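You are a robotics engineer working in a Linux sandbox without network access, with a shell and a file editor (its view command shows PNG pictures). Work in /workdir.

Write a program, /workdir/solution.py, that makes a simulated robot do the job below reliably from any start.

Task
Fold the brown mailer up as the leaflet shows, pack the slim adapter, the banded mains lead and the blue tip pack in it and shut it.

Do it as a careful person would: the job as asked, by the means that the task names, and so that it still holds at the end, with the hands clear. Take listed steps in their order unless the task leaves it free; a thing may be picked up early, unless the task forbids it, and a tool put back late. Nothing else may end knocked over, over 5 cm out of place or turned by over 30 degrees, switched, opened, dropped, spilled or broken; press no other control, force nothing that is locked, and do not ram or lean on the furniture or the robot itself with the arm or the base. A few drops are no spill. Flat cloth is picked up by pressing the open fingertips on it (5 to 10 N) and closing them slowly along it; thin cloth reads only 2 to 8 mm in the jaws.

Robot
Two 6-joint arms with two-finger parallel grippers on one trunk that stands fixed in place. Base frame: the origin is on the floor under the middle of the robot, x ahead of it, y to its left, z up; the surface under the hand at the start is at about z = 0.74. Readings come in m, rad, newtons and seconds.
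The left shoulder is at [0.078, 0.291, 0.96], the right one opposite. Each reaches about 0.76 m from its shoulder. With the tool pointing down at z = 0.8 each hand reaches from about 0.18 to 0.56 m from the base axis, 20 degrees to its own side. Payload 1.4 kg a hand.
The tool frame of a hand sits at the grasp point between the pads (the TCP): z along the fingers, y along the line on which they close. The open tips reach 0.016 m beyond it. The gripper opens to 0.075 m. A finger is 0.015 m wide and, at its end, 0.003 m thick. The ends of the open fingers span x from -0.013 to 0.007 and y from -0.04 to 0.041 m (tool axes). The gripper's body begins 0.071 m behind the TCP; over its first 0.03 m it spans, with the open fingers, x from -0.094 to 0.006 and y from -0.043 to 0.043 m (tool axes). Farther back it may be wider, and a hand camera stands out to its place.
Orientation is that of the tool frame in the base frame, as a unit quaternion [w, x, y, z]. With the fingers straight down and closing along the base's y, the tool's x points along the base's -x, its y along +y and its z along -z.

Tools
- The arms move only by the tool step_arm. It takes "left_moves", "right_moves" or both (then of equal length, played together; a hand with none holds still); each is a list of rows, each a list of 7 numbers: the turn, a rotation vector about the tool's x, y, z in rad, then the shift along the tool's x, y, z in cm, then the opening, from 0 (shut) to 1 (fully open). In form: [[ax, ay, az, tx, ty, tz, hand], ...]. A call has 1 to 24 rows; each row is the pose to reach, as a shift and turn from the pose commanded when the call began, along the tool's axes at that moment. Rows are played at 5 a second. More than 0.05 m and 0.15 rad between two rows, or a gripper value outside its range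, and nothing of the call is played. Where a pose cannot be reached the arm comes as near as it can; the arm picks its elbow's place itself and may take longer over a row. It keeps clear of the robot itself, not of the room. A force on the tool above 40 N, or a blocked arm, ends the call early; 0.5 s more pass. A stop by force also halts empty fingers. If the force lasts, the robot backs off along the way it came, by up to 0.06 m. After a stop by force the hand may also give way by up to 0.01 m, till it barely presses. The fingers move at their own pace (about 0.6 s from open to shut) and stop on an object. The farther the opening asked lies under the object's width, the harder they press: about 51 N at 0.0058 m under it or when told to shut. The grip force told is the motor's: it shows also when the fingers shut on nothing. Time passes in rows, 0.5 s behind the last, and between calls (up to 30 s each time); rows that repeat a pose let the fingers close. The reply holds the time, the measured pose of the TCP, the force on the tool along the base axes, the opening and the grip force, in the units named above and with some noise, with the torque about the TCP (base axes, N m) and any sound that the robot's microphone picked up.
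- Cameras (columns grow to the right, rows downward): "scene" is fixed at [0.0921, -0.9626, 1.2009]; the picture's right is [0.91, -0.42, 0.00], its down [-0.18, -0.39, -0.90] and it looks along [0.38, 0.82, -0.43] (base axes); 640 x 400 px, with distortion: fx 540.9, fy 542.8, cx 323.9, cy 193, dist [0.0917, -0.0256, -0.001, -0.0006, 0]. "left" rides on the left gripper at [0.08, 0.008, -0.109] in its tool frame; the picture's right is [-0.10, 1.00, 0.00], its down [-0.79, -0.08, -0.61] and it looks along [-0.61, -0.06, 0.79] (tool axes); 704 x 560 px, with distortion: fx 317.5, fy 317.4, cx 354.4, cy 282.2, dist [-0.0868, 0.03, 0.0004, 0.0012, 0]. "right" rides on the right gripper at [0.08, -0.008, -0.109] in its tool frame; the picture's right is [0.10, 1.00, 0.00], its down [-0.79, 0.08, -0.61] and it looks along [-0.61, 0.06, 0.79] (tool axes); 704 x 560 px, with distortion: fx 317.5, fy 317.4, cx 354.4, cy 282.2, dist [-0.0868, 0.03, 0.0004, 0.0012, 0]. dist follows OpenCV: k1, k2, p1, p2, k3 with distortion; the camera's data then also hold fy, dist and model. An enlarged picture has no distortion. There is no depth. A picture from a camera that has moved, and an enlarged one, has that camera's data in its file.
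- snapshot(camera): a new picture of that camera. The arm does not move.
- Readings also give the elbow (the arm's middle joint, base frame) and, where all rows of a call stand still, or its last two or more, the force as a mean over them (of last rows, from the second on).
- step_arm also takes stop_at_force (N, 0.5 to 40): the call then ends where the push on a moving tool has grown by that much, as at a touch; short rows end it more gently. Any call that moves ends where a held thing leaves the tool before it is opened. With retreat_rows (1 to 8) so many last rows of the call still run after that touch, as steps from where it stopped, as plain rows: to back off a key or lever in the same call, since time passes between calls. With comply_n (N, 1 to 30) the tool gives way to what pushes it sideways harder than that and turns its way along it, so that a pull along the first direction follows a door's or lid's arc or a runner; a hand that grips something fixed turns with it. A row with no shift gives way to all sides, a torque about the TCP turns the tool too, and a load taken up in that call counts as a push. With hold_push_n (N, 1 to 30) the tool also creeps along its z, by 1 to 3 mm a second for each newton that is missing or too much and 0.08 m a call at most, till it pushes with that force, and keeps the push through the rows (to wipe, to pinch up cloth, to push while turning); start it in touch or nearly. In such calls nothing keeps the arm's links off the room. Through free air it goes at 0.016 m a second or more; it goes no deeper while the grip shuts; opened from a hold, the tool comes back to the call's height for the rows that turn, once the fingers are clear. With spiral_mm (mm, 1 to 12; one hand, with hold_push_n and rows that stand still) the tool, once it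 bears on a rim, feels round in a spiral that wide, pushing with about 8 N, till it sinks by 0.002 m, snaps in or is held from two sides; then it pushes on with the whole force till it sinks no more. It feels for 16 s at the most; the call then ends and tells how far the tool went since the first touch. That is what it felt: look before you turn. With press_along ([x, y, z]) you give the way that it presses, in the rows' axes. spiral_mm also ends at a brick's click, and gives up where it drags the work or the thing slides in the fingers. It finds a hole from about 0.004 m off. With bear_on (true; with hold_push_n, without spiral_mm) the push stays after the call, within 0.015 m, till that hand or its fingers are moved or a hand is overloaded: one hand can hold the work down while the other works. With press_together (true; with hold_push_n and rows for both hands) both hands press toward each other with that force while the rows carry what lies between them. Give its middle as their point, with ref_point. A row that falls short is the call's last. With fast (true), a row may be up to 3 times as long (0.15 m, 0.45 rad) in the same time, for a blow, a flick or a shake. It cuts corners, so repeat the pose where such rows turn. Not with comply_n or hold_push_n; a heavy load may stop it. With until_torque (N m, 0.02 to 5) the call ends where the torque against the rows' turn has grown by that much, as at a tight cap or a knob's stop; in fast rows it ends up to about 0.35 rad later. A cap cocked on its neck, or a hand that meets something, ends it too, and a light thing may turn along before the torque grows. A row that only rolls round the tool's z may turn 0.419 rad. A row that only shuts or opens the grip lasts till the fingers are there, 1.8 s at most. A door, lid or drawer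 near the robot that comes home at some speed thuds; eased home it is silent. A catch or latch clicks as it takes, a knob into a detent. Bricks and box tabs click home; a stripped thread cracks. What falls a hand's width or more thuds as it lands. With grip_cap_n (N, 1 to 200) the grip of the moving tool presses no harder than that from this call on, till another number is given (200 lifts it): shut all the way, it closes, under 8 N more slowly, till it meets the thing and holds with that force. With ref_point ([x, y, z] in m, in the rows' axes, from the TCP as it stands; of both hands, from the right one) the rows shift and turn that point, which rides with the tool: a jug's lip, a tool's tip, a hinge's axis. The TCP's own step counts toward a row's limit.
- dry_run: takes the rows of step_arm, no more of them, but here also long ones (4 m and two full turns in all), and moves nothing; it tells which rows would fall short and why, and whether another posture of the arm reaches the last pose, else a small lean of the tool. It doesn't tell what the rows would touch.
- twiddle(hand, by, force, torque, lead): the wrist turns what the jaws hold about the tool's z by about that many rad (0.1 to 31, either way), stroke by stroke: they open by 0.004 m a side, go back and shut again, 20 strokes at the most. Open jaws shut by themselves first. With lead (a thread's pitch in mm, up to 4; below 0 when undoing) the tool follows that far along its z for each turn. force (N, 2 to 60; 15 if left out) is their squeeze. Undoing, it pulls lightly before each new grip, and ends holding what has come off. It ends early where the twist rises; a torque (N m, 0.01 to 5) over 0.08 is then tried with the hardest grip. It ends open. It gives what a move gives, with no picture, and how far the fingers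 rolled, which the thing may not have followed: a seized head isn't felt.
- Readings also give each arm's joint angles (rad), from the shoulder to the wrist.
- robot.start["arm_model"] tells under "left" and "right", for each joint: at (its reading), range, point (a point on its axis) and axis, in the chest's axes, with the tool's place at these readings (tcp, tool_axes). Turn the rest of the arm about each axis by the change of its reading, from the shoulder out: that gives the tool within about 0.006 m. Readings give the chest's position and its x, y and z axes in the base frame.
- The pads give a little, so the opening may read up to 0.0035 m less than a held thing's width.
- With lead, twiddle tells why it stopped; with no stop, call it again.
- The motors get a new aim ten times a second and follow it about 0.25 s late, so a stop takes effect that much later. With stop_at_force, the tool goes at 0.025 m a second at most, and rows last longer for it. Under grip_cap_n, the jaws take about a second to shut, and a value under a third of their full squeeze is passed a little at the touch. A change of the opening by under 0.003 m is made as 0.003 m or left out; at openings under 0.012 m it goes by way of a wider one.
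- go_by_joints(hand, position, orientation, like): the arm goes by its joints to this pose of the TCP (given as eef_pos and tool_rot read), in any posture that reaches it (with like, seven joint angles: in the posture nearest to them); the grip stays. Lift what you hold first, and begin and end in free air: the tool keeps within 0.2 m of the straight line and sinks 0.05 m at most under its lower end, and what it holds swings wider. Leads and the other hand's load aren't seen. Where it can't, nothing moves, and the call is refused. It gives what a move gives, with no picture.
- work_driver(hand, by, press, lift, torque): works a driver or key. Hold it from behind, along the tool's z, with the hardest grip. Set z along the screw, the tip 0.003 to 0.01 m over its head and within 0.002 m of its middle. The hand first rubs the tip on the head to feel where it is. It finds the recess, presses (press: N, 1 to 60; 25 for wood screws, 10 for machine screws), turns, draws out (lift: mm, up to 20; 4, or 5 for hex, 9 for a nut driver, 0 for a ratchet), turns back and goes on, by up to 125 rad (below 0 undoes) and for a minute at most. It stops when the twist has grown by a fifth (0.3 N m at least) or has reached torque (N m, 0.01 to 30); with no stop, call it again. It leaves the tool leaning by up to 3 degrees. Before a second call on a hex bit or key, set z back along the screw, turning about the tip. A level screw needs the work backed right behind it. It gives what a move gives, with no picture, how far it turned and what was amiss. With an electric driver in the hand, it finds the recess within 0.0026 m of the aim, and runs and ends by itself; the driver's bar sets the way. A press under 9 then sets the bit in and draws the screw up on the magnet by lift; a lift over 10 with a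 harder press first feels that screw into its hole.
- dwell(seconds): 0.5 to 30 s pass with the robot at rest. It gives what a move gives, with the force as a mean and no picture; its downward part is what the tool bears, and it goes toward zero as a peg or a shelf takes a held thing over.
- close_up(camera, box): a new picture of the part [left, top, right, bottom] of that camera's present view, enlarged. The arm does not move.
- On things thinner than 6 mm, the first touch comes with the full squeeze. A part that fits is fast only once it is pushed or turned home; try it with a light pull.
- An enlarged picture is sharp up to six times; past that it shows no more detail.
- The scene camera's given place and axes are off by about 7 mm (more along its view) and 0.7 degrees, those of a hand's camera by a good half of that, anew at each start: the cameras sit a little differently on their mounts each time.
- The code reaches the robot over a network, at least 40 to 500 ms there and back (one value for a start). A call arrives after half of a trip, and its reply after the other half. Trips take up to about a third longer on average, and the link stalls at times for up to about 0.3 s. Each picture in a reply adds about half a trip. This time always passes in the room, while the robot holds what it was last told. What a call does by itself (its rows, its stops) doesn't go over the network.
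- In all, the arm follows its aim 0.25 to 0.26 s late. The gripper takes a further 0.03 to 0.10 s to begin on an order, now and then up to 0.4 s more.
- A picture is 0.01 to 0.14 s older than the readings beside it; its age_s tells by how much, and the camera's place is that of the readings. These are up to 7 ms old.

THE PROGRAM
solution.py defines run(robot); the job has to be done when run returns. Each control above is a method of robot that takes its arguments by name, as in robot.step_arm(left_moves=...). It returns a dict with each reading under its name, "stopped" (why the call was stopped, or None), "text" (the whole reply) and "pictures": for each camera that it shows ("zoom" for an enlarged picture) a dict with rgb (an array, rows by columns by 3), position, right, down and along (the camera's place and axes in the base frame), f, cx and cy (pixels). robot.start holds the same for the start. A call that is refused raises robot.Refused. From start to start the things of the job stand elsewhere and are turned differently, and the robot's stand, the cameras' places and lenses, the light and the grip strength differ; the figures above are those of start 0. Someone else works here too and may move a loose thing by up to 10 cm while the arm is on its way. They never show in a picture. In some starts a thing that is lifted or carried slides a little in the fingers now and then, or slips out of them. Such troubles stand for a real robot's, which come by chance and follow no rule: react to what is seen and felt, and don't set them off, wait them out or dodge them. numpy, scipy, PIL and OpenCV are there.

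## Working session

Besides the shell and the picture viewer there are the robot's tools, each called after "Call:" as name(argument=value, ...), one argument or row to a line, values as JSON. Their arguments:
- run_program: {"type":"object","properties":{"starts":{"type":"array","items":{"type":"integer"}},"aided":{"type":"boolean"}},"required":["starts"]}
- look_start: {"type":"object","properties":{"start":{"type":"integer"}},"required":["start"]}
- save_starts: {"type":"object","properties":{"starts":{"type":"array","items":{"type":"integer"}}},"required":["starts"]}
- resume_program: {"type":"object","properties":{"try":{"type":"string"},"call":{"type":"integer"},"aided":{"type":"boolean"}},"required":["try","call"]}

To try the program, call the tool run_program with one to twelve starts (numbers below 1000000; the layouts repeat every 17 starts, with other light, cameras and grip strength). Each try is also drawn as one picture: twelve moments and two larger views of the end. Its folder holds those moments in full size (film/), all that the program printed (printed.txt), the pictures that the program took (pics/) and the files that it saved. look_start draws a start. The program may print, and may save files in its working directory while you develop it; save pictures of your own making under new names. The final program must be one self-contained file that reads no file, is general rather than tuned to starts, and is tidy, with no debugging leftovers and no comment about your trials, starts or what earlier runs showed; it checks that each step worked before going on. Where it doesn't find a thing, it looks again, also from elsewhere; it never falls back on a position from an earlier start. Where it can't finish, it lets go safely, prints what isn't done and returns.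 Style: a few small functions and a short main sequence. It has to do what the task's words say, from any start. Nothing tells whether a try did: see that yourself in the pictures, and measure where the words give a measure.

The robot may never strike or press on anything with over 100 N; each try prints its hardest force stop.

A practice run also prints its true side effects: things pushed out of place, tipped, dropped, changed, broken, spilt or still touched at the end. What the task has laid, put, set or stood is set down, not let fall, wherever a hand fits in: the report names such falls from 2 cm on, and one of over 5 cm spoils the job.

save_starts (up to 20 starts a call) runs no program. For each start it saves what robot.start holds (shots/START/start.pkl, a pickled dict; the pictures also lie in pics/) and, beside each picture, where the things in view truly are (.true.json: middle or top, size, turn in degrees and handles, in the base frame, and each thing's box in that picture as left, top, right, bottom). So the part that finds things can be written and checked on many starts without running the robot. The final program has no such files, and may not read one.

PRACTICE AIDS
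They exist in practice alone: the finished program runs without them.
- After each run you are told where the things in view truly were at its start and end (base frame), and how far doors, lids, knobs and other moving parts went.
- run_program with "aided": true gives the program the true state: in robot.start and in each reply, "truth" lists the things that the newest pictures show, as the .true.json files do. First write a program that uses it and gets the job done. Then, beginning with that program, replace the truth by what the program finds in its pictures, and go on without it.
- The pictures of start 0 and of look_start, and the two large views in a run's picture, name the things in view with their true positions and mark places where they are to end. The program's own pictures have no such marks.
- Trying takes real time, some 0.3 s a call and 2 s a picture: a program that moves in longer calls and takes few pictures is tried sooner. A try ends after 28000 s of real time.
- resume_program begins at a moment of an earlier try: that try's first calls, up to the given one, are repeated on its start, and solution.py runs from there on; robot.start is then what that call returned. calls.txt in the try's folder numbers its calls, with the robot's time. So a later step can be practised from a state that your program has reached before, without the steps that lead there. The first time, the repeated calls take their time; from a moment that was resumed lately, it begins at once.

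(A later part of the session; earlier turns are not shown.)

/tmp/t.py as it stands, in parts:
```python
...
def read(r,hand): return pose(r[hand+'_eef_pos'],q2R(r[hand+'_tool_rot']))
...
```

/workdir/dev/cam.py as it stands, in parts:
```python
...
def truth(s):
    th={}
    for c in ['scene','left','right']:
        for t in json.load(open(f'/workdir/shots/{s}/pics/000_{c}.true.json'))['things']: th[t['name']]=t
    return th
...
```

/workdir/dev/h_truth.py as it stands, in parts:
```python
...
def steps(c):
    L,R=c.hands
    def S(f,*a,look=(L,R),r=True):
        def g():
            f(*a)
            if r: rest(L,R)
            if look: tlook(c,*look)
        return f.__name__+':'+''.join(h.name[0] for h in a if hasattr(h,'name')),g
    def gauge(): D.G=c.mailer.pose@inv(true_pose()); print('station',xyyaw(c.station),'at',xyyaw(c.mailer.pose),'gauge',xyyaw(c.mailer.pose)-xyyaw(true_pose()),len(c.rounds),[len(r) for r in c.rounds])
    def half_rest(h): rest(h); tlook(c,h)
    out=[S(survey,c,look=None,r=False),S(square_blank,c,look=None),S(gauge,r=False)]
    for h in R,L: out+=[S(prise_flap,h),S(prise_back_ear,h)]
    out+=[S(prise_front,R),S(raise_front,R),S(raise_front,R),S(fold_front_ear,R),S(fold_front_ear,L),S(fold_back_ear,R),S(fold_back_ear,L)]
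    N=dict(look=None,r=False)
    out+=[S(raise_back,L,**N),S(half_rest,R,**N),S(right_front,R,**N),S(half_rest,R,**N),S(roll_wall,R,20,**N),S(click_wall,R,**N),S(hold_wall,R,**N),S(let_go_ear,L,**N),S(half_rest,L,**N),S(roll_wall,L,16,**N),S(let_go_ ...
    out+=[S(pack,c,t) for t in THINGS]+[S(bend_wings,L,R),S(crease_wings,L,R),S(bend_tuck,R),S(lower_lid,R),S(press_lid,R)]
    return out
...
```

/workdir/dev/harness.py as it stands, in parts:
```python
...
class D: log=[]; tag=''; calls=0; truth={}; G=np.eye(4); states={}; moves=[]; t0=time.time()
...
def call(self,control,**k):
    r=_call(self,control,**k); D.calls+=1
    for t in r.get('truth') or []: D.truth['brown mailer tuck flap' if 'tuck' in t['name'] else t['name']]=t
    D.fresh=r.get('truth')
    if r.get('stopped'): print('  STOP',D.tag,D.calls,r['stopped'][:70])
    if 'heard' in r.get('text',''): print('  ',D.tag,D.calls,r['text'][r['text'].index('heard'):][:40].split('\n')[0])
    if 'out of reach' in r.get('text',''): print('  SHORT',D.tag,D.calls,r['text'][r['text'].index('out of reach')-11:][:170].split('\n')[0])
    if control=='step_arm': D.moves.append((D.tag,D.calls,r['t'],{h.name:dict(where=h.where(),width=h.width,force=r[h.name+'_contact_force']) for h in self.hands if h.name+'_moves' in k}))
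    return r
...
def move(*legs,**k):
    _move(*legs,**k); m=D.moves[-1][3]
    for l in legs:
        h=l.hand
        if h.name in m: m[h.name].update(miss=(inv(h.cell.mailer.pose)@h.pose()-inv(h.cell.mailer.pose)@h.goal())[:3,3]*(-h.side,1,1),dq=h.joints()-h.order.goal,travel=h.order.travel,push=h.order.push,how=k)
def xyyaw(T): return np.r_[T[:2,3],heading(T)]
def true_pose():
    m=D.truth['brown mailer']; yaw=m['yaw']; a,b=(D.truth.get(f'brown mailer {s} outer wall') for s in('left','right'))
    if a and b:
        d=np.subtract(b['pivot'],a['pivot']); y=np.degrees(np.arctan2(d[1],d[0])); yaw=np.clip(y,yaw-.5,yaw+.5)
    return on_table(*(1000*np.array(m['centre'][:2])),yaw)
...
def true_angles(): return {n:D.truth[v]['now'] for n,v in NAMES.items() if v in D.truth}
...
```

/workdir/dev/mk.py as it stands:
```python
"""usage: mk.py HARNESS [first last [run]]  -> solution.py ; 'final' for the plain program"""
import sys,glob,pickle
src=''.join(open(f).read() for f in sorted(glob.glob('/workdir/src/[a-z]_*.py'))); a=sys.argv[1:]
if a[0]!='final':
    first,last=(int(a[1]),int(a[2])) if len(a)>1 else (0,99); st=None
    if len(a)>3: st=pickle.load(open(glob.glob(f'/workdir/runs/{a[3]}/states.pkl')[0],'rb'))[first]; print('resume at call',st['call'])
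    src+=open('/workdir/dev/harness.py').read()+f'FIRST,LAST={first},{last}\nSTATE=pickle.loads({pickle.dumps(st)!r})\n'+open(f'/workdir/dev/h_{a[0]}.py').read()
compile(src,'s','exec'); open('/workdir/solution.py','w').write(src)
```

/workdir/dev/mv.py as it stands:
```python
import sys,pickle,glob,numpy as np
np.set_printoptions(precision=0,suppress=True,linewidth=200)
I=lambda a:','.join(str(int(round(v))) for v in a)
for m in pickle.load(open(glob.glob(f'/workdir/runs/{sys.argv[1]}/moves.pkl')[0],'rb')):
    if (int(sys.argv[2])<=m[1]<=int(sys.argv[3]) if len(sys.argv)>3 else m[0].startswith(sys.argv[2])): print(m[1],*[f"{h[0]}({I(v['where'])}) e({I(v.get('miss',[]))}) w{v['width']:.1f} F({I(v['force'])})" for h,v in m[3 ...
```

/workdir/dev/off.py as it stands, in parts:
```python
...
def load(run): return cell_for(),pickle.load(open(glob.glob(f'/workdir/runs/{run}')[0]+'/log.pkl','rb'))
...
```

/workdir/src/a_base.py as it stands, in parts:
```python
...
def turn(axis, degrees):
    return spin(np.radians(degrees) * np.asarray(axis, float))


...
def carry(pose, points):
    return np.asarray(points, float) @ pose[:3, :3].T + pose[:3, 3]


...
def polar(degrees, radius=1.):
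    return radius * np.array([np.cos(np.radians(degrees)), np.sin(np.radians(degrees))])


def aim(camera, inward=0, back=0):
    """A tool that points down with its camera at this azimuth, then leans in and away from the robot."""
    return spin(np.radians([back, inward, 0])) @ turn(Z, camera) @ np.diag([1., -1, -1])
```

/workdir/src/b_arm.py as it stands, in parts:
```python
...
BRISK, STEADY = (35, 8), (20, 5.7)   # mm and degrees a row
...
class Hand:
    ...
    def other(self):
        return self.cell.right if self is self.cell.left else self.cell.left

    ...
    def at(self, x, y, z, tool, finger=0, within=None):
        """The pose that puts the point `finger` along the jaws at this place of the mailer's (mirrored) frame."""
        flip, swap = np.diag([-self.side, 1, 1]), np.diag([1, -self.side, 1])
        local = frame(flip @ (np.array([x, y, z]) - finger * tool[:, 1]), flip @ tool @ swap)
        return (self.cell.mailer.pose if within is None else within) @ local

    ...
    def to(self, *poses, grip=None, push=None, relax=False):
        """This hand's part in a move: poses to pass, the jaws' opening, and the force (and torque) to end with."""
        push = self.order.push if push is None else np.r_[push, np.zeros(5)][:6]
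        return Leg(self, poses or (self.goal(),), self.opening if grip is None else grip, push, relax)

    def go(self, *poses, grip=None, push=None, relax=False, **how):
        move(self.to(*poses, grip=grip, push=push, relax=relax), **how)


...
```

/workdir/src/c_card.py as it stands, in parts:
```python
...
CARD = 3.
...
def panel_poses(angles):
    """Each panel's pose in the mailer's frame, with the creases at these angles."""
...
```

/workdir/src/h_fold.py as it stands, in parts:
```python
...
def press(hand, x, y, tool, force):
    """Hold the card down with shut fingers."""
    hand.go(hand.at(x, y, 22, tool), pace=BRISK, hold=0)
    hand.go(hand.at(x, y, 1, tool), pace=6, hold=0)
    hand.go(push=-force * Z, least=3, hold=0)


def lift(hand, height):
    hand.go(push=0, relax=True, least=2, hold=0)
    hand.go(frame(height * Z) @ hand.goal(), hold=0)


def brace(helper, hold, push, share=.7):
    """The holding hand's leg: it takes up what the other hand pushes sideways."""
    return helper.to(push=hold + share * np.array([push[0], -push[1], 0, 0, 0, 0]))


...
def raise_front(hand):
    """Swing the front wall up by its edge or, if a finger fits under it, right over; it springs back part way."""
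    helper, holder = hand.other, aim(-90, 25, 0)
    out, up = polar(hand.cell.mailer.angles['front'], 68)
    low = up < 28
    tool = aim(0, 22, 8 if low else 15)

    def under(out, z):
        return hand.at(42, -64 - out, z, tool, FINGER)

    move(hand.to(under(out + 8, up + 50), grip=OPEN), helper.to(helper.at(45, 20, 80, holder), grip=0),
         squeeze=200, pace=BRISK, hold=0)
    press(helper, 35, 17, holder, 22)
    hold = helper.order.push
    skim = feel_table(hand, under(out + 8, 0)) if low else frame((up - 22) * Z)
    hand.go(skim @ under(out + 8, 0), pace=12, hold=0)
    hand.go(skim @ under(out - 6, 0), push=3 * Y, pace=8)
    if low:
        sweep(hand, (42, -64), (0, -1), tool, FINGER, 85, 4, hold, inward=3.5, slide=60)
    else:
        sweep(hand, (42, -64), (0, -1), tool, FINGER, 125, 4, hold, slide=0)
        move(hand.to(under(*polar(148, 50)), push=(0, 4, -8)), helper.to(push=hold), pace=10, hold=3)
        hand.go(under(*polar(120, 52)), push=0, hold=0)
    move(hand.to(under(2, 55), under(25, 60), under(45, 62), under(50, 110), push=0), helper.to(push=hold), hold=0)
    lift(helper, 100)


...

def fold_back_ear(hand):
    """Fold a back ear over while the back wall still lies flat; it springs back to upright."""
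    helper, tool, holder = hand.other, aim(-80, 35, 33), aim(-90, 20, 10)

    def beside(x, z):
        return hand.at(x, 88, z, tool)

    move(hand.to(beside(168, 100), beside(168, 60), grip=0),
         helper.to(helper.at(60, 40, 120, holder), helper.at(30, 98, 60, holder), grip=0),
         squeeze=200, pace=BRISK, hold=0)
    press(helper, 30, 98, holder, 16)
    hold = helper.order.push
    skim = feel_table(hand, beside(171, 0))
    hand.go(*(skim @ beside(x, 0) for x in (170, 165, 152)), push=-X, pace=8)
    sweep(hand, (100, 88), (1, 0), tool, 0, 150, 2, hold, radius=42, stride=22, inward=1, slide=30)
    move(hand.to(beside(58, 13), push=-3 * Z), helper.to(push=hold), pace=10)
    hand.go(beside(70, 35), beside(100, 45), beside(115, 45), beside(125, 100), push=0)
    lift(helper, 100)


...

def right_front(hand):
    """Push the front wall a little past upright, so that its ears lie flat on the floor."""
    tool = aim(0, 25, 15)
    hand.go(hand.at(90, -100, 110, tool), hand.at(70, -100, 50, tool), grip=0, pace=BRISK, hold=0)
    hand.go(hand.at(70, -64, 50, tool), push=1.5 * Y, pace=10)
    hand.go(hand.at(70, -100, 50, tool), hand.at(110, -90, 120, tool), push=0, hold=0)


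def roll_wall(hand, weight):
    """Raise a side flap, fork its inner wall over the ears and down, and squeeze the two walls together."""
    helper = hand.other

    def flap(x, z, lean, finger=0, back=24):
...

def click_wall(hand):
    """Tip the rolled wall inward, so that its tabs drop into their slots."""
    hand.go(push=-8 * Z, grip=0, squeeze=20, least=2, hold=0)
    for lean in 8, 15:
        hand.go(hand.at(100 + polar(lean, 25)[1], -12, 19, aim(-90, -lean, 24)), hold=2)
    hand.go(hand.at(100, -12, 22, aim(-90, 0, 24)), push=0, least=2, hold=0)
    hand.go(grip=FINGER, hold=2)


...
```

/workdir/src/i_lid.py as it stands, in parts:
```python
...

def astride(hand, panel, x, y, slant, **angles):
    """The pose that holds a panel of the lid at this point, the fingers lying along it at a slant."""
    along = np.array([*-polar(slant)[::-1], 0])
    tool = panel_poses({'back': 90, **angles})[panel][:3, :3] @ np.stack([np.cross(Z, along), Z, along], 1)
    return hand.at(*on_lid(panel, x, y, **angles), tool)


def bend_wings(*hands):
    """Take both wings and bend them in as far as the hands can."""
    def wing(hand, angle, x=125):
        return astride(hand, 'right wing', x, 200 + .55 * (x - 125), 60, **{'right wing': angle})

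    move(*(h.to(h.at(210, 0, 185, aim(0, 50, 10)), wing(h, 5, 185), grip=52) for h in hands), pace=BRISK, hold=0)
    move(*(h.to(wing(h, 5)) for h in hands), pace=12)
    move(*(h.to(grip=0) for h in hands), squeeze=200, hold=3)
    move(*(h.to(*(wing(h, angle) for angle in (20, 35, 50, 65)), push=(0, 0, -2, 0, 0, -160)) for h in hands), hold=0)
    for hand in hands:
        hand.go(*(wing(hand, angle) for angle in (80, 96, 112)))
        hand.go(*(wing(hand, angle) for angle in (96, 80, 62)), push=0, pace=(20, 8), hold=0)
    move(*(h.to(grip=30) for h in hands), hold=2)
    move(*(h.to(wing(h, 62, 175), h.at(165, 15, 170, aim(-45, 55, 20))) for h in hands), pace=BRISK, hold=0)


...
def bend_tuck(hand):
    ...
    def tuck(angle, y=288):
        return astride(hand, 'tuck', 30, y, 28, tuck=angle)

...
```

```bash
cd /workdir; for r in 060 061 062 063 066; do awk '/^def main/,0' runs/${r}_start0/solution.py | cut -c1-260; cut -c1-170 runs/${r}_start0/printed.txt; done
```

```text
def main(A):
    h=R_; g=L_; state(A)
    def say(t): rp(A,t,h); print('  ',A.r[h+'_gripper_width'],A.r[h+'_gripper_force'],[ang(A,'right '+n) for n in('outer wall','wall top','inner wall')])
    P=lambda x,z,lam,fy=0,b=24:at(h,x,-6,z,aim(-90,lam,b),fy)
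    A.move({},grip={h:0},grip_cap_n=200,hold=4); say('full')
    A.move({},grip={h:.25},hold=3); say('open')
    A.move({h:P(100,11,0)},step=.006); say('low')
    A.move({},grip={h:0},hold=4); say('full')
    A.move({},force={h:[0,0,-15]},hold=2); say('down')
    A.move({h:P(100,11,-4)},hold=2); say('out')
    A.move({h:P(100,11,4)},hold=2); say('in')
    A.move({h:P(100,11,0)},force={h:Z3},least=2); A.move({},grip={h:.5},hold=3); say('open')
   B [0.376, 0.002, 0.742] -91.9
208 383s full r(99.9,3.2,29.8) P(1,-0,1) :: box 0,0,2 y-92 t0
   0.009 50.7 [89.9, 71.2, 108.9]
209 385s open r(101.4,3.7,29.8) P(0,-0,0) :: box 0,0,2 y-92 t0 | Rtop 69
   0.019 0.0 [89.9, 69.4, 109.4]
210 387s low r(98.2,-4.7,9.7) P(-0,1,-2) :: box -0,1,2 y-92 t0 | Lin 16
   0.019 0.0 [89.9, 69.4, 109.4]
211 389s full r(99.2,-4.6,9.6) P(-0,1,-2) :: box -0,1,1 y-92 t0
   0.0085 50.9 [90.0, 69.5, 110.6]
212 390s down r(98.3,-9.1,6.8) P(1,0,-14) :: box -0,1,1 y-92 t0
   0.0085 50.7 [90.0, 69.5, 110.5]
213 392s out r(98.6,-9.8,6.7) P(1,-1,-12) :: box -0,1,1 y-92 t0 | Rin 108 | Rtop 72
   0.0088 50.4 [90.3, 72.1, 108.0]
214 394s in r(100.8,-9.3,6.0) P(1,-1,-12) :: box -0,1,1 y-92 t0
   0.0088 51.5 [89.9, 71.8, 108.3]
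216 397s open r(98.9,-4.7,9.4) P(1,-1,1) :: box -0,1,1 y-92 t0 | Rin 106
   0.0374 0.1 [89.9, 72.8, 106.3]
def main(A):
    h=R_; g=L_; state(A)
    def say(t): rp(A,t,h); print('  ',A.r[h+'_gripper_width'],A.r[h+'_gripper_force'],[ang(A,'right '+n) for n in('outer wall','wall top','inner wall')])
    A.move({h:at(h,100,-6,100,aim(-90,0,24))}); say('up')
    o=aim(-20,0,15)
    A.move({h:at(h,95,-10,100,o)},grip={h:0},**FAST)
    A.move({h:at(h,95,-10,70,o)},step=.008); say('touch')
    for n in (6,12,18,24):
        A.move({},force={h:[0,0,-n]},least=2,hold=1); say(f'n{n}')
    look(A,'top')
    unpress(A,h,30); say('off'); look(A,'top')
   B [0.377, 0.002, 0.741] -91.7
217 399s up r(99.5,-3.4,99.3) P(1,-2,4) :: box 0,0,1 y-92 t0
   0.0374 0.0 [89.9, 72.8, 106.3]
219 404s touch r(94.9,-11.2,71.5) P(-1,1,-4) :: box 0,0,1 y-92 t0
   0.0 35.4 [89.8, 73.1, 106.0]
220 406s n6 r(93.9,-12.4,69.7) P(-0,1,-9) :: box 0,0,1 y-92 t0 | Rtop 78 | Rin 101
   0.0 35.4 [89.8, 78.5, 100.8]
   NOTE 221 ['heard: click, click']
221 407s n12 r(93.3,-13.4,68.3) P(-0,1,-14) :: box 0,0,1 y-92 t0 | Rtop 80 | Rin 99 | F 88
   0.0 35.6 [89.7, 80.3, 99.1]
222 409s n18 r(92.6,-14.1,67.5) P(0,1,-19) :: box 0,0,1 y-92 t0
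   0.0 34.4 [89.7, 80.5, 98.9]
223 410s n24 r(93.9,-17.1,64.3) P(0,0,-24) :: box 0,0,1 y-92 t0 | Rtop 85 | Rin 95
   0.0 35.4 [89.6, 84.9, 94.6]
   look top box 0,0,1 y-92 t0 | Rtop 85 | LBear 93 | Rin 94 | Rout 90 | LFear 90 | RFear 90 | B 91 | F 88
226 414s off r(92.1,-4.5,101.7) P(0,-2,3) :: box 0,0,1 y-92 t0
   0.0 35.4 [89.6, 85.7, 93.7]
   look top box 0,0,1 y-92 t0 | LBear 93 | Rtop 86 | LFear 90 | Rin 94 | Rout 90 | RFear 90 | B 91
def main(A):
    h=R_; g=L_; state(A)
    def say(t): rp(A,t,h); R=(inv(B)@A.true(h))[:3,2]; print('  ',A.r[h+'_gripper_width'],A.r[h+'_gripper_force'],[ang(A,'right '+n) for n in('outer wall','wall top','inner wall')],'lam',np.degrees(-np.arcsin(R[0])).round(1))
    P=lambda x,z,lam,fy=0,b=24:at(h,x,-8,z,aim(-90,lam,b),fy)
    say('0')
    A.move({h:P(100,22,0)},grip={h:0},ramp=True,least=4,force={h:[0,0,-3]},grip_cap_n=14,hold=4); say('shut')
    for lam in (-6,-12,-18,-24):
        A.move({h:P(100+25*np.sin(np.radians(-lam)),19,lam)},force={h:[0,0,-10]},hold=2); say(f'lam{lam}')
    look(A,'tilt')
    A.move({h:P(100,22,0)},force={h:Z3},least=2,grip={h:.5},hold=3); say('open')
   B [0.374, 0.003, 0.742] -93.1
205 378s 0 r(91.9,1.3,27.2) P(-0,2,-4) :: box 0,0,2 y-93 t0
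   0.03 1.3 [89.2, 91.9, 64.3] lam 2.8
206 380s shut r(92.2,0.2,26.1) P(0,-0,-3) :: box 0,0,1 y-93 t0 | Rin 68 | Rtop 95
   0.0225 10.3 [89.2, 94.7, 68.1] lam 1.3
207 382s lam-6 r(92.1,-3.1,22.7) P(1,-0,-10) :: box 0,0,1 y-93 t0 | Rin 73 | Rout 90 | Rtop 90
   0.0237 16.3 [90.4, 89.9, 73.0] lam -3.6
208 384s lam-12 r(94.0,-2.9,21.8) P(1,-1,-8) :: box 0,0,1 y-93 t0 | Rin 82 | Rtop 83 | RFear 93 | RBear 94
   0.0261 15.7 [90.5, 83.2, 82.3] lam -8.6
209 385s lam-18 r(97.5,-2.7,21.3) P(1,-2,-4) :: box 0,0,1 y-93 t0 | Rin 96 | Rtop 74
   0.0263 13.2 [90.5, 74.1, 96.3] lam -13.0
   NOTE 210 ['right hand out of reach, approached as far as the arm can: row 1 (row 1: the arm would meet the other arm; short by 0.003 m and 0.035 rad)']
Traceback (most recent call last):
  File "solution.py", line 186, in run
    sync(A); main(A)
             ~~~~^^^
  File "solution.py", line 347, in main
    A.move({h:P(100+25*np.sin(np.radians(-lam)),19,lam)},force={h:[0,0,-10]},hold=2); say(f'lam{lam}')
    ~~~~~~^^^^^^^^^^^^^^^^^^^^^^^^^^^^^^^^^^^^^^^^^^^^^^^^^^^^^^^^^^^^^^^^^^^^^^^^^^
  File "solution.py", line 130, in move
    if r['stopped'] or 'out of reach' in r['text']: raise RuntimeError('stopped')
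                                                    ^^^^^^^^^^^^^^^^^^^^^^^^^^^^^
RuntimeError: stopped
def main(A):
    h=R_; g=L_; state(A)
    def say(t): rp(A,t,h); R=(inv(B)@A.true(h))[:3,2]; print('  ',A.r[h+'_gripper_width'],A.r[h+'_gripper_force'],[ang(A,'right '+n) for n in('outer wall','wall top','inner wall')],'lam',np.degrees(-np.arcsin(R[0])).round(1))
    P=lambda x,z,lam,fy=0,b=24:at(h,x,-8,z,aim(-90,lam,b),fy)
    A.move({h:P(100,20,0)},step=.008,hold=0)
    A.move({},grip={h:0},least=2,force={h:[0,0,-3]},grip_cap_n=200,hold=4); say('shut')
    A.move({},force={h:[0,0,-8]},grip={h:0},grip_cap_n=20,least=2,hold=2); say('cap')
    for lam in (-5,-10,-15):
        A.move({h:P(100+25*np.sin(np.radians(-lam)),19,lam)},hold=2); say(f'lam{lam}')
    A.move({h:P(100,22,0)},force={h:Z3},least=2,grip={h:.5},hold=3); say('open')
   B [0.374, 0.003, 0.742] -93.1
207 381s shut r(97.8,-2.3,21.2) P(-1,1,-6) :: box 0,0,1 y-93 t0 | Rin 111 | Rtop 69
   0.0086 39.1 [90.0, 69.4, 110.7] lam -0.4
208 383s cap r(97.1,-3.4,20.1) P(-0,0,-10) :: box 0,0,1 y-93 t0
   0.0088 21.5 [90.0, 69.4, 110.6] lam -0.2
209 385s lam-5 r(98.6,-4.2,20.0) P(1,-1,-6) :: box 0,0,1 y-93 t0 | Rin 107 | Rout 90 | Rtop 73
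   0.0095 20.6 [90.4, 72.9, 107.3] lam -3.8
210 387s lam-10 r(99.3,-7.2,19.6) P(1,-1,-5) :: box -1,-1,1 y-94 t0 | Rin 101 | Rtop 79
   0.0125 23.9 [90.4, 78.9, 101.4] lam -8.0
   NOTE 211 ['heard: click, click']
211 388s lam-15 r(99.9,-9.4,19.0) P(1,-1,-4) :: box -2,-2,1 y-95 t0 | Rin 100 | LBear 96 | Rtop 80
   0.0164 21.4 [90.4, 80.2, 100.1] lam -12.3
212 391s open r(99.7,-6.3,20.9) P(-0,-0,1) :: box -2,-2,2 y-95 t0 | F 88
   0.0374 0.2 [89.7, 79.9, 99.5] lam 0.1
def main(A):
    h=L_; g=R_; state(A); y=-12
    P=lambda x,z,lam,fy=0,b=24:at(h,x,y,z,aim(-90,lam,b),fy)
    hold=six([0,0,-16]); F=lambda x,z:{h:fH(h,x,0,z),g:hold-six(fH(h,1.1*x,0,0))}
    def say(t): w=A.r[h+'_gripper_width']*500; rp(A,t,(h,-w),(h,w)); print('  ',A.r[h+'_gripper_width'],A.r[h+'_gripper_force'],[ang(A,h+' '+n) for n in('outer wall','wall top','inner wall')])
    for lam,w,z,f in ((55,50,56,(-3,-2)),(48,30,60,(-3,-5)),(38,19,61,(-3,-8)),(22,17,55,(-2,-10)),(10,17,44,(-1,-10)),(2,19,24,(-1,-10))):
        A.move({h:P(105,z,lam,-w/2)},grip={h:w/75},ramp=True,force=F(*f),turn=.08,least=3,step=.008,grip_cap_n=200); say(f'lam{lam}')
    A.move({h:P(100,20,0)},grip={h:0},least=2,force=F(0,-3),grip_cap_n=200,hold=4); say('shut')
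    A.move({},force={h:[0,0,-8]},grip={h:0},grip_cap_n=20,least=2,hold=0)
    for lam in (-8,-15):
        A.move({h:P(100+25*np.sin(np.radians(-lam)),19,lam)},hold=2); say(f'lam{lam}')
    A.move({h:P(100,22,0)},force={h:Z3},least=2,hold=0); A.move({},grip={h:.5},hold=2); say('open'); look(A,'rolled')
   B [0.37, 0.004, 0.741] -95.0
230 423s lam55 l(103.5,-12.0,58.9) P(-5,1,-4) l(75.0,-21.2,99.1) P(-5,1,-4) :: box 2,-1,1 y-95 t0 | Ltop 12 | Lin 39
   0.0502 1.5 [90.4, 12.3, 39.3]
231 424s lam48 l(103.2,-11.5,62.9) P(-4,0,-7) l(82.8,-16.7,85.4) P(-4,0,-7) :: box 3,-1,1 y-95 t0 | Ltop 21 | Lin 44
   0.0308 2.1 [90.4, 20.7, 44.3]
232 426s lam38 l(102.7,-12.3,65.0) P(-4,1,-12) l(87.3,-15.2,77.1) P(-4,1,-12) :: box 3,-1,1 y-95 t0 | Ltop 34 | Lin 55
   0.0198 5.2 [90.4, 33.8, 54.6]
233 428s lam22 l(102.7,-13.8,55.5) P(-1,-0,-9) l(87.7,-15.1,61.6) P(-1,-0,-9) :: box 3,-1,1 y-95 t0 | Ltop 98 | Lin 47
   0.0163 2.7 [90.2, 98.4, 47.2]
234 430s lam10 l(101.7,-13.5,44.7) P(-1,1,-12) l(85.0,-14.2,47.9) P(-1,1,-12) :: box 3,-1,1 y-95 t0 | Lin 61
   0.017 6.3 [90.3, 99.0, 60.9]
235 432s lam2 l(101.7,-21.7,16.6) P(0,1,-9) l(80.4,-21.8,17.3) P(0,1,-9) :: box 3,-1,1 y-95 t0 | Lin 83 | Lout 89 | Ltop 84 | LBear 90 | B 90
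   0.0213 26.3 [89.2, 84.4, 82.7]
236 434s shut l(102.2,-21.1,16.4) P(1,2,-5) l(93.7,-21.1,16.5) P(1,2,-5) :: box 3,-1,1 y-95 t0 | Lin 107 | Ltop 73
   0.0085 51.5 [89.9, 72.9, 107.2]
   NOTE 238 ['heard: click, click']
238 438s lam-8 l(103.1,-22.0,16.1) P(1,1,-5) l(92.5,-21.8,15.1) P(1,1,-5) :: box 3,-1,1 y-95 t0 | Lout 90 | Lin 101 | Ltop 80
   0.0107 23.0 [90.4, 79.5, 100.8]
239 440s lam-15 l(106.6,-22.3,16.8) P(1,1,-3) l(90.6,-21.8,13.6) P(1,1,-3) :: box 4,-1,1 y-95 t0
   0.0163 21.9 [90.4, 80.6, 99.7]
241 444s open l(116.4,-16.9,18.2) P(1,1,1) l(78.4,-17.1,18.6) P(1,1,1) :: box 4,0,1 y-95 t0 | Lin 99
   0.038 0.0 [89.7, 80.5, 98.8]
   look rolled box 4,0,1 y-95 t0 | LFear 90 | Rin 98 | Rout 90 | RFear 90 | Lout 90 | Lin 99 | Rtop 82 | Ltop 80 | LBear 90 | F 88 | B 90
```

```bash
cd /workdir; for r in 064 065; do awk '/^def main/,0' runs/${r}_start0/solution.py | cut -c1-260; cut -c1-170 runs/${r}_start0/printed.txt; done; awk '/^def roll/,/^$/' runs/064_start0/solution.py | cut -c1-220 | tail -12
```

```text
def main(A):
    h=L_; g=R_; state(A)
    A.move({g:at(g,100,-5,25,aim(-90,0,24))},hold=0); A.move({},grip={g:0},grip_cap_n=200,hold=3); A.move({},force={g:[0,0,-10],h:Z3},least=2,hold=0)
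    A.move({},grip={h:.5},hold=2); rp(A,'let',h,g)
    A.move({h:[at(h,105,0,95,aim(-90,5,40)),at(h,150,-12,125,aim(-90,20,24))]},**FAST); rp(A,'up',h); look(A,'free')
    roll(A,h,g,W=16)
   B [0.372, 0.005, 0.742] -94.7
216 398s let l(96.1,29.9,42.6) P(0,1,-2) r(99.9,-10.2,20.8) P(1,-1,-5) :: box 1,-2,2 y-95 t0 | LBear 91 | Rtop 81
217 400s up l(150.2,-11.3,125.2) P(1,-1,2) :: box 1,-2,2 y-95 t0
   look free box 1,-2,2 y-95 t0 | Rin 99 | Rout 90 | RFear 90 | Rtop 81 | F 88 | LFear 90 | B 91 | LBear 91
220 405s down l(250.4,-12.4,7.9) P(-2,1,-1) r(100.7,-12.9,19.1) P(2,-1,-11) :: box 1,-2,2 y-95 t0 | Lin 16
221 407s in l(227.0,-12.5,11.1) P(-1,1,0) :: box 1,-2,1 y-95 t0 | Lin 19 | Ltop 2
222 409s flap l(215.4,-11.6,45.6) P(-1,0,1) :: box 1,-2,2 y-95 t0 | Lin 25 | Ltop 5 | Lout 11
223 410s flap l(187.1,-12.3,80.9) P(-1,1,1) :: box 1,-2,2 y-95 t0 | Lin 32 | Ltop 8 | Lout 28
224 412s flap l(154.5,-11.7,101.9) P(-3,1,-1) :: box 1,-2,2 y-95 t0 | Lout 49
225 414s flap l(123.9,-12.6,111.7) P(-2,1,-0) :: box 1,-2,1 y-95 t0 | Lout 66
226 416s open l(119.4,-12.3,117.5) P(1,-0,1) :: box 1,-2,1 y-95 t0 | Ltop 7 | Lin 28 | Lout 71
227 418s fork140 l(137.3,-14.6,50.3) P(-2,1,-0) l(99.7,-29.0,113.6) P(-2,1,-0) :: box 1,-2,1 y-95 t0 | Lout 81
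228 419s fork122 l(116.7,-15.1,53.0) P(-2,1,-1) l(80.1,-30.7,116.5) P(-2,1,-1) :: box 1,-2,1 y-95 t0 | Lin 27 | Lout 90
229 421s fork107 l(103.8,-14.8,52.3) P(-4,1,-2) l(66.9,-30.1,115.8) P(-4,1,-2) :: box 1,-2,1 y-95 t0 | Ltop 10 | Lin 34
230 423s lam45 l(103.5,-12.6,50.8) P(-3,0,-3) l(50.7,-25.1,102.6) P(-3,0,-3) :: box 1,-2,1 y-95 t0 | Ltop 16 | Lin 49
231 425s lam30 l(103.3,-14.3,48.3) P(-1,0,-3) l(41.8,-21.7,83.6) P(-1,0,-3) :: box 1,-2,1 y-95 t0 | Lin 69
232 427s lam15 l(102.7,-15.5,45.9) P(-1,0,-4) l(39.1,-19.2,63.3) P(-1,0,-4) :: box 1,-2,1 y-95 t0 | Lin 90 | Ltop 15
233 428s lam4 l(101.7,-15.2,41.7) P(-1,-0,-2) l(41.9,-16.5,47.0) P(-1,-0,-2) :: box 1,-2,1 y-95 t0 | Lin 106
234 430s lam2 l(101.8,-14.1,35.8) P(-1,2,-5) l(55.4,-14.7,38.2) P(-1,2,-5) :: box 1,-2,1 y-95 t0 | Lin 121 | Ltop 13
235 432s lam0 l(103.0,-9.7,25.8) P(-1,2,-6) l(73.0,-9.9,26.0) P(-1,2,-6) :: box 2,-2,1 y-95 t0 | Lin 138 | Ltop 16 | LBear 90
236 434s shut l(98.2,-9.6,22.7) P(-1,2,-10) :: box 2,-2,1 y-95 t0 | Lin 122 | Ltop 57
   0.0082 46.6 [90.4, 57.1, 122.4]
238 437s lam-8 l(97.9,-11.2,21.8) P(1,-0,-7) :: box 2,-2,1 y-95 t0 | Lin 120 | Ltop 60
   0.0104 22.2 [90.4, 59.9, 119.7]
239 440s lam-15 l(97.5,-11.7,21.0) P(1,0,-6) :: box 5,-2,1 y-95 t0
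   0.0159 23.6 [90.4, 60.5, 119.2]
241 443s open l(95.0,-9.4,21.5) P(1,-0,1) :: box 5,-2,1 y-95 t0 | Lin 115 | Ltop 49
   0.0378 0.3 [89.4, 48.8, 114.8]
   look rolled box 5,-2,1 y-95 t0 | Rin 99 | Rout 90 | Lout 89 | LFear 90 | Lin 115 | RFear 90 | Rtop 82 | Ltop 49 | LBear 90 | F 88 | B 90
def main(A):
    h=L_; g=R_; state(A)
    def say(t): rp(A,t,h); print('  ',A.r[h+'_gripper_width'],A.r[h+'_gripper_force'],[ang(A,'left '+n) for n in('outer wall','wall top','inner wall')])
    A.move({h:at(h,98,-8,100,aim(-90,0,24))}); say('up')
    o=aim(-20,8,15)
    A.move({h:at(h,99,-10,100,o)},grip={h:0},**FAST)
    A.move({h:at(h,99,-10,72,o)},step=.008); say('touch')
    for n in (6,12,18,24):
        A.move({h:at(h,98,-10,70,o)},force={h:fH(h,-.15*n,0,-n)},least=2,hold=1); say(f'n{n}')
    look(A,'top')
    unpress(A,h,30); say('off'); look(A,'top')
   B [0.37, 0.0, 0.741] -95.0
242 445s up l(94.5,-5.9,102.3) P(0,-1,3) :: box 0,0,1 y-95 t0 | Lin 75 | Ltop 34 | Lout 52
   0.0377 0.1 [51.7, 33.8, 74.9]
244 450s touch l(99.0,-11.8,71.0) P(-1,1,-4) :: box 0,0,1 y-95 t0 | Lin 84 | Ltop 36
   0.0 39.0 [51.1, 35.5, 84.0]
245 452s n6 l(98.8,-12.4,69.9) P(-1,1,-9) :: box 0,0,1 y-95 t0
   0.0 39.3 [51.1, 35.5, 84.0]
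246 454s n12 l(98.3,-13.0,69.5) P(-2,1,-15) :: box 0,0,1 y-95 t0
   0.0 39.1 [51.1, 35.5, 84.0]
247 455s n18 l(98.1,-13.6,69.0) P(-3,1,-20) :: box 0,0,1 y-95 t0
   0.0 39.4 [51.1, 35.5, 84.0]
248 456s n24 l(98.7,-14.7,68.2) P(-4,0,-26) :: box 0,0,1 y-95 t0 | LFear 91
   0.0 39.5 [51.2, 35.5, 84.0]
   look top box 0,0,1 y-95 t0 | Rin 99 | Rout 90 | RFear 90 | Lin 84 | Rtop 82 | Ltop 36 | LFear 91 | Lout 51 | LBear 90 | F 88
251 460s off l(95.2,-4.2,102.1) P(0,-1,2) :: box 0,0,1 y-95 t0 | Lin 75 | Ltop 34 | LFear 90
   0.0 39.1 [51.2, 33.9, 75.0]
   look top box 0,0,1 y-95 t0 | Rin 99 | Rout 90 | RFear 90 | Rtop 82 | Lin 75 | Ltop 34 | LFear 90 | Lout 51 | LBear 90 | F 88
        A.move({h:P(106,z,lam,-37.5*gg)},grip={h:gg},ramp=True,force=F(*f),turn=.08); rp(A,f'lam{lam}',(h,-37.5*gg),(h,37.5*gg))
    A.move({h:P(100,20,0)},grip={h:0},least=2,force=F(0,-3),grip_cap_n=200,hold=4); say('shut')
    A.move({},force={h:[0,0,-8]},grip={h:0},grip_cap_n=20,least=2,hold=0)
    for lam in (-8,-15):
        A.move({h:P(100+25*np.sin(np.radians(-lam)),19,lam)},hold=2); say(f'lam{lam}')
    A.move({h:P(100,22,0)},force={h:Z3},least=2,hold=0); A.move({},grip={h:.5},hold=2); say('open'); look(A,'rolled')
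def main(A):
    h=L_; g=R_; state(A)
    A.move({g:at(g,100,-5,25,aim(-90,0,24))},hold=0); A.move({},grip={g:0},grip_cap_n=200,hold=3); A.move({},force={g:[0,0,-10],h:Z3},least=2,hold=0)
    A.move({},grip={h:.5},hold=2); rp(A,'let',h,g)
    A.move({h:[at(h,105,0,95,aim(-90,5,40)),at(h,150,-12,125,aim(-90,20,24))]},**FAST); rp(A,'up',h); look(A,'free')
    roll(A,h,g,W=16)
```

```bash
cd /workdir; python3 - <<'E'
import re
s=open('src/h_fold.py').read()
s=s.replace("""        move(hand.to(under(*polar(148, 50)), push=(0, 4, -8)), helper.to(push=hold), pace=10, hold=3)
        hand.go(under(*polar(120, 52)), push=0, hold=0)
""","""        for angle, push in (148, (0, 3, -8)), (160, (0, 1, -14)), (170, (0, 0, -17)):
            move(hand.to(under(*polar(angle, 54)), push=push), helper.to(push=hold), pace=8, hold=2)
        hand.go(under(*polar(150, 52)), under(*polar(120, 52)), push=0, hold=0)
""")
a=s.index('def right_front'); b=s.index('def click_wall')
s=s[:a]+'''def astride(hand, panel, x, y, slant, angles):
    """The pose that holds a panel at this point of the flat blank, the fingers lying along it at a slant."""
    along = np.array([*-polar(slant)[::-1], 0])
    pose = panel_poses(angles)[panel]
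    return hand.at(*carry(pose, (x, y, CARD / 2)), pose[:3, :3] @ np.stack([np.cross(Z, along), Z, along], 1))


def crease_flap(hand, weight):
    """Take a side flap right up to its middle creases, swing it up and fold the nearer of them well over."""
    helper = hand.other

    def under(x, z):
        return hand.at(x, -25, z, aim(-90, 55, 10), -12)

    def flap(wall, top, x=171):
        return astride(hand, 'right wall top', x, -25, 106, {'right outer wall': wall, 'right wall top': top})

    move(hand.to(under(200, 110), under(262, 50), grip=24),
         helper.to(push=np.r_[0, 0, -weight, helper.order.push[3:]]), pace=BRISK, hold=0)
    hand.go(under(258, 15), under(252, 7), under(228, 9), pace=12)
    hand.go(under(200, 14), flap(22, 12), pace=12)
    hand.go(grip=0, squeeze=25, hold=4)
    for wall, top in (50, 5), (80, 5):
        hand.go(flap(wall, top), push=(0, 0, -2, 0, -200))
    for wall, top in (60, 40), (45, 67), (28, 92):
        hand.go(flap(wall, top), push=(2, 0, -4, 0, -200))
    hand.go(flap(42, 58), push=0, hold=0)
    hand.go(grip=24, hold=2)
    hand.go(flap(42, 58, 262), pace=BRISK, hold=0)


def roll_wall(hand):
    """Fork a creased side flap over the ears and down, and squeeze its two walls together."""
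    helper, hold = hand.other, hand.other.order.push

    def fork(x, z, lean, grip):
        return hand.at(x, -12, z, turn(Y, lean) @ aim(-90, 0, 22), -grip / 2)

    hand.go(fork(225, 110, 40, 60), fork(215, 45, 55, 60), grip=60, pace=BRISK, hold=0)
    for x, z, lean, grip, inward, down in ((175, 45, 55, 60, 0, 0), (140, 48, 55, 60, 1.5, 0), (120, 50, 55, 60, 2, 0),
                                           (106, 50, 55, 60, 3, 0), (105, 50, 40, 58, 2, 2), (105, 48, 25, 54, 2, 3),
                                           (105, 42, 10, 48, 1, 4), (105, 32, 2, 36, 1, 3), (105, 24, 0, 24, 0, 2)):
        push = np.array([-inward, 0, -down])
        move(hand.to(fork(x, z, lean, grip), grip=grip, push=push), brace(helper, hold, push, 1),
             ramp=True, squeeze=200, pace=(12, 5))
    hand.go(fork(100, 20, 0, 0), grip=0, least=2, hold=4)


'''+s[b:]
s=s.replace('def fold_back_ear','''def right_front(hand):
    """Push the front wall upright, so that its ears lie flat on the floor."""
    helper, tool, holder = hand.other, aim(0, 25, 15), aim(-90, 25, 0)
    move(hand.to(hand.at(70, -100, 110, tool), hand.at(60, -100, 50, tool), grip=0),
         helper.to(helper.at(45, 0, 100, holder), grip=0), pace=BRISK, hold=0)
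    press(helper, 35, -10, holder, 22)
    hand.go(hand.at(60, -66, 50, tool), push=2.5 * Y, pace=8, hold=2)
    hand.go(hand.at(60, -90, 50, tool), hand.at(80, -90, 120, tool), push=0, pace=12, hold=0)
    lift(helper, 100)


def fold_back_ear''')
open('src/h_fold.py','w').write(s)
s=open('src/i_lid.py').read()
a=s.index('def astride'); b=s.index('def bend_wings')
s=s[:a]+s[b:]
s=s.replace("60, **{'right wing': angle})","60, {'back': 90, 'right wing': angle})").replace("28, tuck=angle)","28, {'back': 90, 'tuck': angle})")
open('src/i_lid.py','w').write(s)
s=open('dev/harness.py').read()
s=s.replace("for h in self.hands if h.name+'_moves' in k}))","for h in self.hands if h.name+'_moves' in k},true_angles(),xyyaw(inv(self.mailer.pose)@D.G@true_pose()) if 'brown mailer' in D.truth else 0,D.truth.get('brown mailer',{}).get('tilt')))")
s=s.replace("S(fold_front_ear,L),S(fold_back_ear,R)","S(fold_front_ear,L),S(right_front,R),S(fold_back_ear,R)")
s=s.replace("S(right_front,R,**N),S(half_rest,R,**N),S(roll_wall,R,20,**N)","S(crease_flap,R,20,**N),S(roll_wall,R,**N)").replace("S(roll_wall,L,16,**N)","S(crease_flap,L,16,**N),S(roll_wall,L,**N)")
open('dev/harness.py','w').write(s)
open('dev/mv.py','w').write('''import sys,pickle,glob,numpy as np
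I=lambda a:','.join(str(int(round(v))) for v in np.atleast_1d(a))
short=lambda n:''.join(w[0] for w in n.split())+('g' if 'wing' in n else '')
ref={}; box=None; only=sys.argv[-1][1] if sys.argv[-1] in('-l','-r') else None; a=sys.argv[:-1] if only else sys.argv
for m in pickle.load(open(glob.glob(f'/workdir/runs/{a[1]}/moves.pkl')[0],'rb')):
    ch={n:v for n,v in (m[4] if len(m)>4 else {}).items() if abs(v-ref.get(n,0))>2.5}; ref.update(ch)
    if (int(a[2])<=m[1]<=int(a[3]) if len(a)>3 else m[0].startswith(tuple(a[2].split(',')))):
        b=I(m[5]) if len(m)>5 else ''
        print(m[1],*[f"{h[0]}({I(v['where'])}) e({I(v.get('miss',[]))}) w{v['width']:.1f} F({I(v['force'])})" for h,v in m[3].items() if not only or h[0]==only],'' if b==box else f'[{b}]',*[f'{short(n)}{v:.0f}' for n,v in ch.items()]); box=b
''')
E
python3 dev/mk.py truth 9 21 086_start7
```

```text
resume at call 140
```

Call:
resume_program(
  try="086_start7",
  call=140,
  aided=true,
)

```text
start 7: the program ran to its end; ended at 384 s after 119 calls; force stops 1, the hardest at 41 N; side effects: sample box left back ear is still touched; picture: runs/087_start7/film.png
truly, at the start (base frame, m): brown mailer middle [0.348, -0.08, 0.741], turned -88.0 degrees; slim adapter middle [0.368, 0.275, 0.753], turned -109.0 degrees; brown mailer inside top [0.352, -0.08, 0.743], turned -88.0 degrees; banded mains lead middle [0.486, 0.251, 0.749], turned 69.0 degrees; blue tip pack middle [0.344, -0.424, 0.749], turned -116.0 degrees; brown mailer right front ear middle [0.255, -0.212, 0.741], turned to -0.0 degrees (shut 90.0, open 0.0); brown mailer right outer wall middle [0.352, -0.217, 0.741], turned to 0.0 degrees (shut 90.0, open 0.0); brown mailer front wall middle [0.25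, -0.083, 0.741], turned to 0.0 degrees (shut 90.0, open 0.0); brown mailer right wall top middle [0.353, -0.254, 0.741], turned to 0.0 degrees (shut 90.0, open 0.0); brown mailer left front ear middle [0.247, 0.046, 0.741], turned to -0.0 degrees (shut 90.0, open 0.0); brown mailer left wall top middle [0.342, 0.095, 0.741], turned to 0.0 degrees (shut 90.0, open 0.0); brown mailer right inner wall middle [0.355, -0.291, 0.741], turned to 0.0 degrees (shut 90.0, open 0.0); brown mailer left inner wall middle [0.341, 0.132, 0.741], turned to 0.0 degrees (shut 90.0, open 0.0); brown mailer left outer wall middle [0.343, 0.058, 0.741], turned to 0.0 degrees (shut 90.0, open 0.0); brown mailer right back ear middle [0.449, -0.205, 0.741], turned to 0.0 degrees (shut 90.0, open 0.0); brown mailer back wall middle [0.446, -0.076, 0.741], turned to -0.0 degrees (shut 90.0, open 0.0)
truly, at the end (base frame, m): brown mailer middle [0.331, -0.062, 0.742], turned -74.0 degrees; slim adapter middle [0.309, 0.442, 0.753], turned -90.0 degrees; brown mailer inside top [0.335, -0.061, 0.743], turned -74.0 degrees; banded mains lead middle [0.304, 0.316, 0.749], turned -95.0 degrees; blue tip pack middle [0.344, -0.424, 0.749], turned -116.0 degrees; brown mailer left back ear middle [0.368, 0.064, 0.783], turned to 67.2 degrees (shut 90.0, open 0.0); brown mailer front wall middle [0.26, -0.083, 0.774], turned to 72.3 degrees (shut 90.0, open 0.0); brown mailer left lid wing middle [0.454, 0.097, 0.828], turned to 0.1 degrees (shut 90.0, open 0.0); brown mailer left front ear middle [0.257, 0.023, 0.781], turned to 85.2 degrees (shut 90.0, open 0.0); brown mailer left outer wall middle [0.292, 0.07, 0.742], turned to 0.7 degrees (shut 90.0, open 0.0); brown mailer right front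 ear middle [0.315, -0.173, 0.781], turned to 86.6 degrees (shut 90.0, open 0.0); brown mailer left wall top middle [0.281, 0.105, 0.742], turned to -0.3 degrees (shut 90.0, open 0.0); brown mailer back wall middle [0.417, -0.037, 0.764], turned to 40.9 degrees (shut 90.0, open 0.0); brown mailer left inner wall middle [0.271, 0.14, 0.75], turned to 13.3 degrees (shut 90.0, open 0.0); brown mailer lid middle [0.487, -0.016, 0.827], turned to 0.1 degrees (shut 90.0, open 0.0); brown mailer right outer wall middle [0.37, -0.194, 0.742], turned to 0.5 degrees (shut 90.0, open 0.0)
truly, parts that move: brown mailer right front ear turns from 90 (shut) to 0 (open) degrees: -0 at the start, -76.7 to 162.4 on the way, 86.6 at the end; brown mailer right outer wall turns from 90 (shut) to 0 (open) degrees: 0 at the start, -0.1 to 1.2 on the way, 0.5 at the end; brown mailer front wall turns from 90 (shut) to 0 (open) degrees: 0 at the start, 0 to 161 on the way, 72.3 at the end; brown mailer right wall top turns from 90 (shut) to 0 (open) degrees: 0 at the start, -1.4 to 1.3 on the way, -1 at the end; brown mailer left front ear turns from 90 (shut) to 0 (open) degrees: -0 at the start, -76.7 to 162.9 on the way, 85.2 at the end; brown mailer left wall top turns from 90 (shut) to 0 (open) degrees: 0 at the start, -0.9 to 0.3 on the way, -0.3 at the end; brown mailer right inner wall turns from 90 (shut) to 0 (open) degrees: 0 at the start, 0 to 42.4 on the way, 15.8 at the end; brown mailer left inner wall turns from 90 (shut) to 0 (open) degrees: 0 at the start, 0 to 13.3 on the way, 13.3 at the end
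9.raise_front:r 162 [ 0. -0.  0.] f86 rfe-36 lfe-36
10.fold_front_ear:r 182 [ 0. -0.  0.] f82 rfe87
11.fold_front_ear:l 202 [-0. -1.  0.] f72 lfe86
12.fold_back_ear:r 222 [-0.  0.  0.] rbe90
13.fold_back_ear:l 241 [1. 1. 0.] lbe90
15.half_rest:r 256 [-0.1 -7.  -0.8] b89
  STOP 16.right_front:r 259 stopped in row 3 (left hand): the force on the tool passed its limit a
FAIL 16.right_front:r 259 ['right_front:1177', 'press:1050', 'go:277', 'move:1444', 'move:333'] Trouble('stopped in row 3 (left hand): the force on the tool passed its limit at 41 N (the readings are from after the stop); the commanded pose is now the measured one')
t 384 calls 259 real 396
```

```bash
cd /workdir; python3 - <<'E'
s=open('dev/h_truth.py').read()
s=s.replace("S(fold_front_ear,L),S(fold_back_ear,R)","S(fold_front_ear,L),S(right_front,R),S(fold_back_ear,R)")
s=s.replace("S(right_front,R,**N),S(half_rest,R,**N),S(roll_wall,R,20,**N)","S(crease_flap,R,20,**N),S(roll_wall,R,**N)").replace("S(roll_wall,L,16,**N)","S(crease_flap,L,16,**N),S(roll_wall,L,**N)")
open('dev/h_truth.py','w').write(s)
E
grep -n "right_front" dev/h_truth.py | cut -c1-150; python3 dev/mv.py 087_start7 9.,10.,11. -r; python3 dev/mk.py truth 12 21 087_start7
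```

```text
21:    out+=[S(prise_front,R),S(raise_front,R),S(raise_front,R),S(fold_front_ear,R),S(fold_front_ear,L),S(right_front,R),S(fold_back_ear,R),S(fold_bac
141 r(43,-92,105) e(0,-5,0) w74.7 F(0,-1,1) [0,0,0] f43 rbe15 riw16 lbe15 liw13
142 
143 
144 
145 r(44,-91,33) e(0,-5,-1) w74.7 F(0,0,3) 
146 r(42,-65,39) e(-3,6,5) w75.0 F(-5,-3,1)  f49
147 r(36,-45,58) e(-8,14,8) w75.0 F(-2,1,-5)  f70
148 r(37,-31,61) e(-7,1,0) w75.0 F(-7,-2,-1)  f85
149 r(37,-21,60) e(-7,-3,0) w75.0 F(-8,-2,1)  f97
150 r(37,-12,58) e(-7,-3,0) w75.0 F(-9,-3,2)  f110
151 r(37,-2,53) e(-7,-2,0) w75.0 F(-7,-2,3)  f123
152 r(37,-2,53) e(-7,-3,1) w75.0 F(-7,-1,2) 
153 r(38,9,41) e(-6,-9,3) w75.0 F(-7,-2,12)  f142 rfe-14 lfe-14
154 r(38,10,35) e(-6,-13,7) w74.7 F(-4,-1,21)  f148 rfe-31 lfe-31
155 r(38,14,25) e(-5,-11,7) w74.5 F(-3,-2,24)  f161 rfe-77 lfe-77
156 r(43,-12,52) e(0,-10,-3) w75.0 F(1,2,-1)  f114 rfe-36 lfe-36
157 r(42,-72,122) e(-2,6,3) w74.7 F(1,-1,-2)  f86
158 
159 
160 r(173,-48,201) e(0,2,1) w74.7 F(-4,-1,-2) 
163 r(143,-121,22) e(4,-8,-2) w0.0 F(0,-1,2) 
164 
165 
166 
167 r(141,-86,23) e(0,-2,-1) w0.0 F(-5,-1,2)  rfe-13
168 r(140,-80,20) e(-1,-3,-1) w30.0 F(-4,0,1)  rfe14
169 r(132,-73,17) e(2,-5,-2) w59.7 F(-3,-4,3)  rfe59
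170 r(109,-63,16) e(4,-2,-2) w74.7 F(-3,-4,2)  rfe102
171 r(87,-62,17) e(4,1,-1) w74.7 F(-2,-3,2)  rfe126
172 r(69,-71,18) e(2,2,1) w74.7 F(-2,-4,2)  f82 rfe144
173 r(59,-60,29) e(-4,7,3) w38.0 F(-3,0,1)  rfe153
174 r(59,-59,28) e(-3,4,2) w20.5 F(-3,-1,1)  f85 rfe162
175 r(59,-61,28) e(-3,2,2) w45.0 F(-3,-1,0)  rfe151
176 r(119,-65,16) e(2,-2,-2) w75.0 F(2,2,-2) [1,0,0] f82 rfe88
177 r(130,-57,98) e(-3,6,5) w75.0 F(-1,0,-2) 
178 
179 [0,0,0]
180 r(173,-50,199) e(0,1,-1) w75.0 F(-4,-1,-2) 
183 r(39,-57,17) e(1,-6,-3) w24.3 F(0,0,2) 
184 r(40,-56,18) e(0,-1,-4) w12.3 F(5,2,-2) [0,-1,0]
185 r(39,-57,6) e(-1,-2,5) w0.8 F(0,-2,6) 
186 r(41,-57,4) e(1,-1,3) w0.5 F(1,-1,21) 
187  lfe-11
188  f87 lfe14
189  lfe64
190  lfe101
191  lfe127
192  f82 lfe145
193  f77 lfe151
194  f83 lfe163
195  lfe150
196  f72 lfe87
197 
198 r(41,-55,6) e(0,0,5) w0.8 F(0,-1,6) 
199 r(37,-52,101) e(-3,3,0) w0.8 F(-1,0,-2) 
200 r(171,-50,199) e(-1,1,-1) w75.0 F(0,0,-2) 
resume at call 202
```

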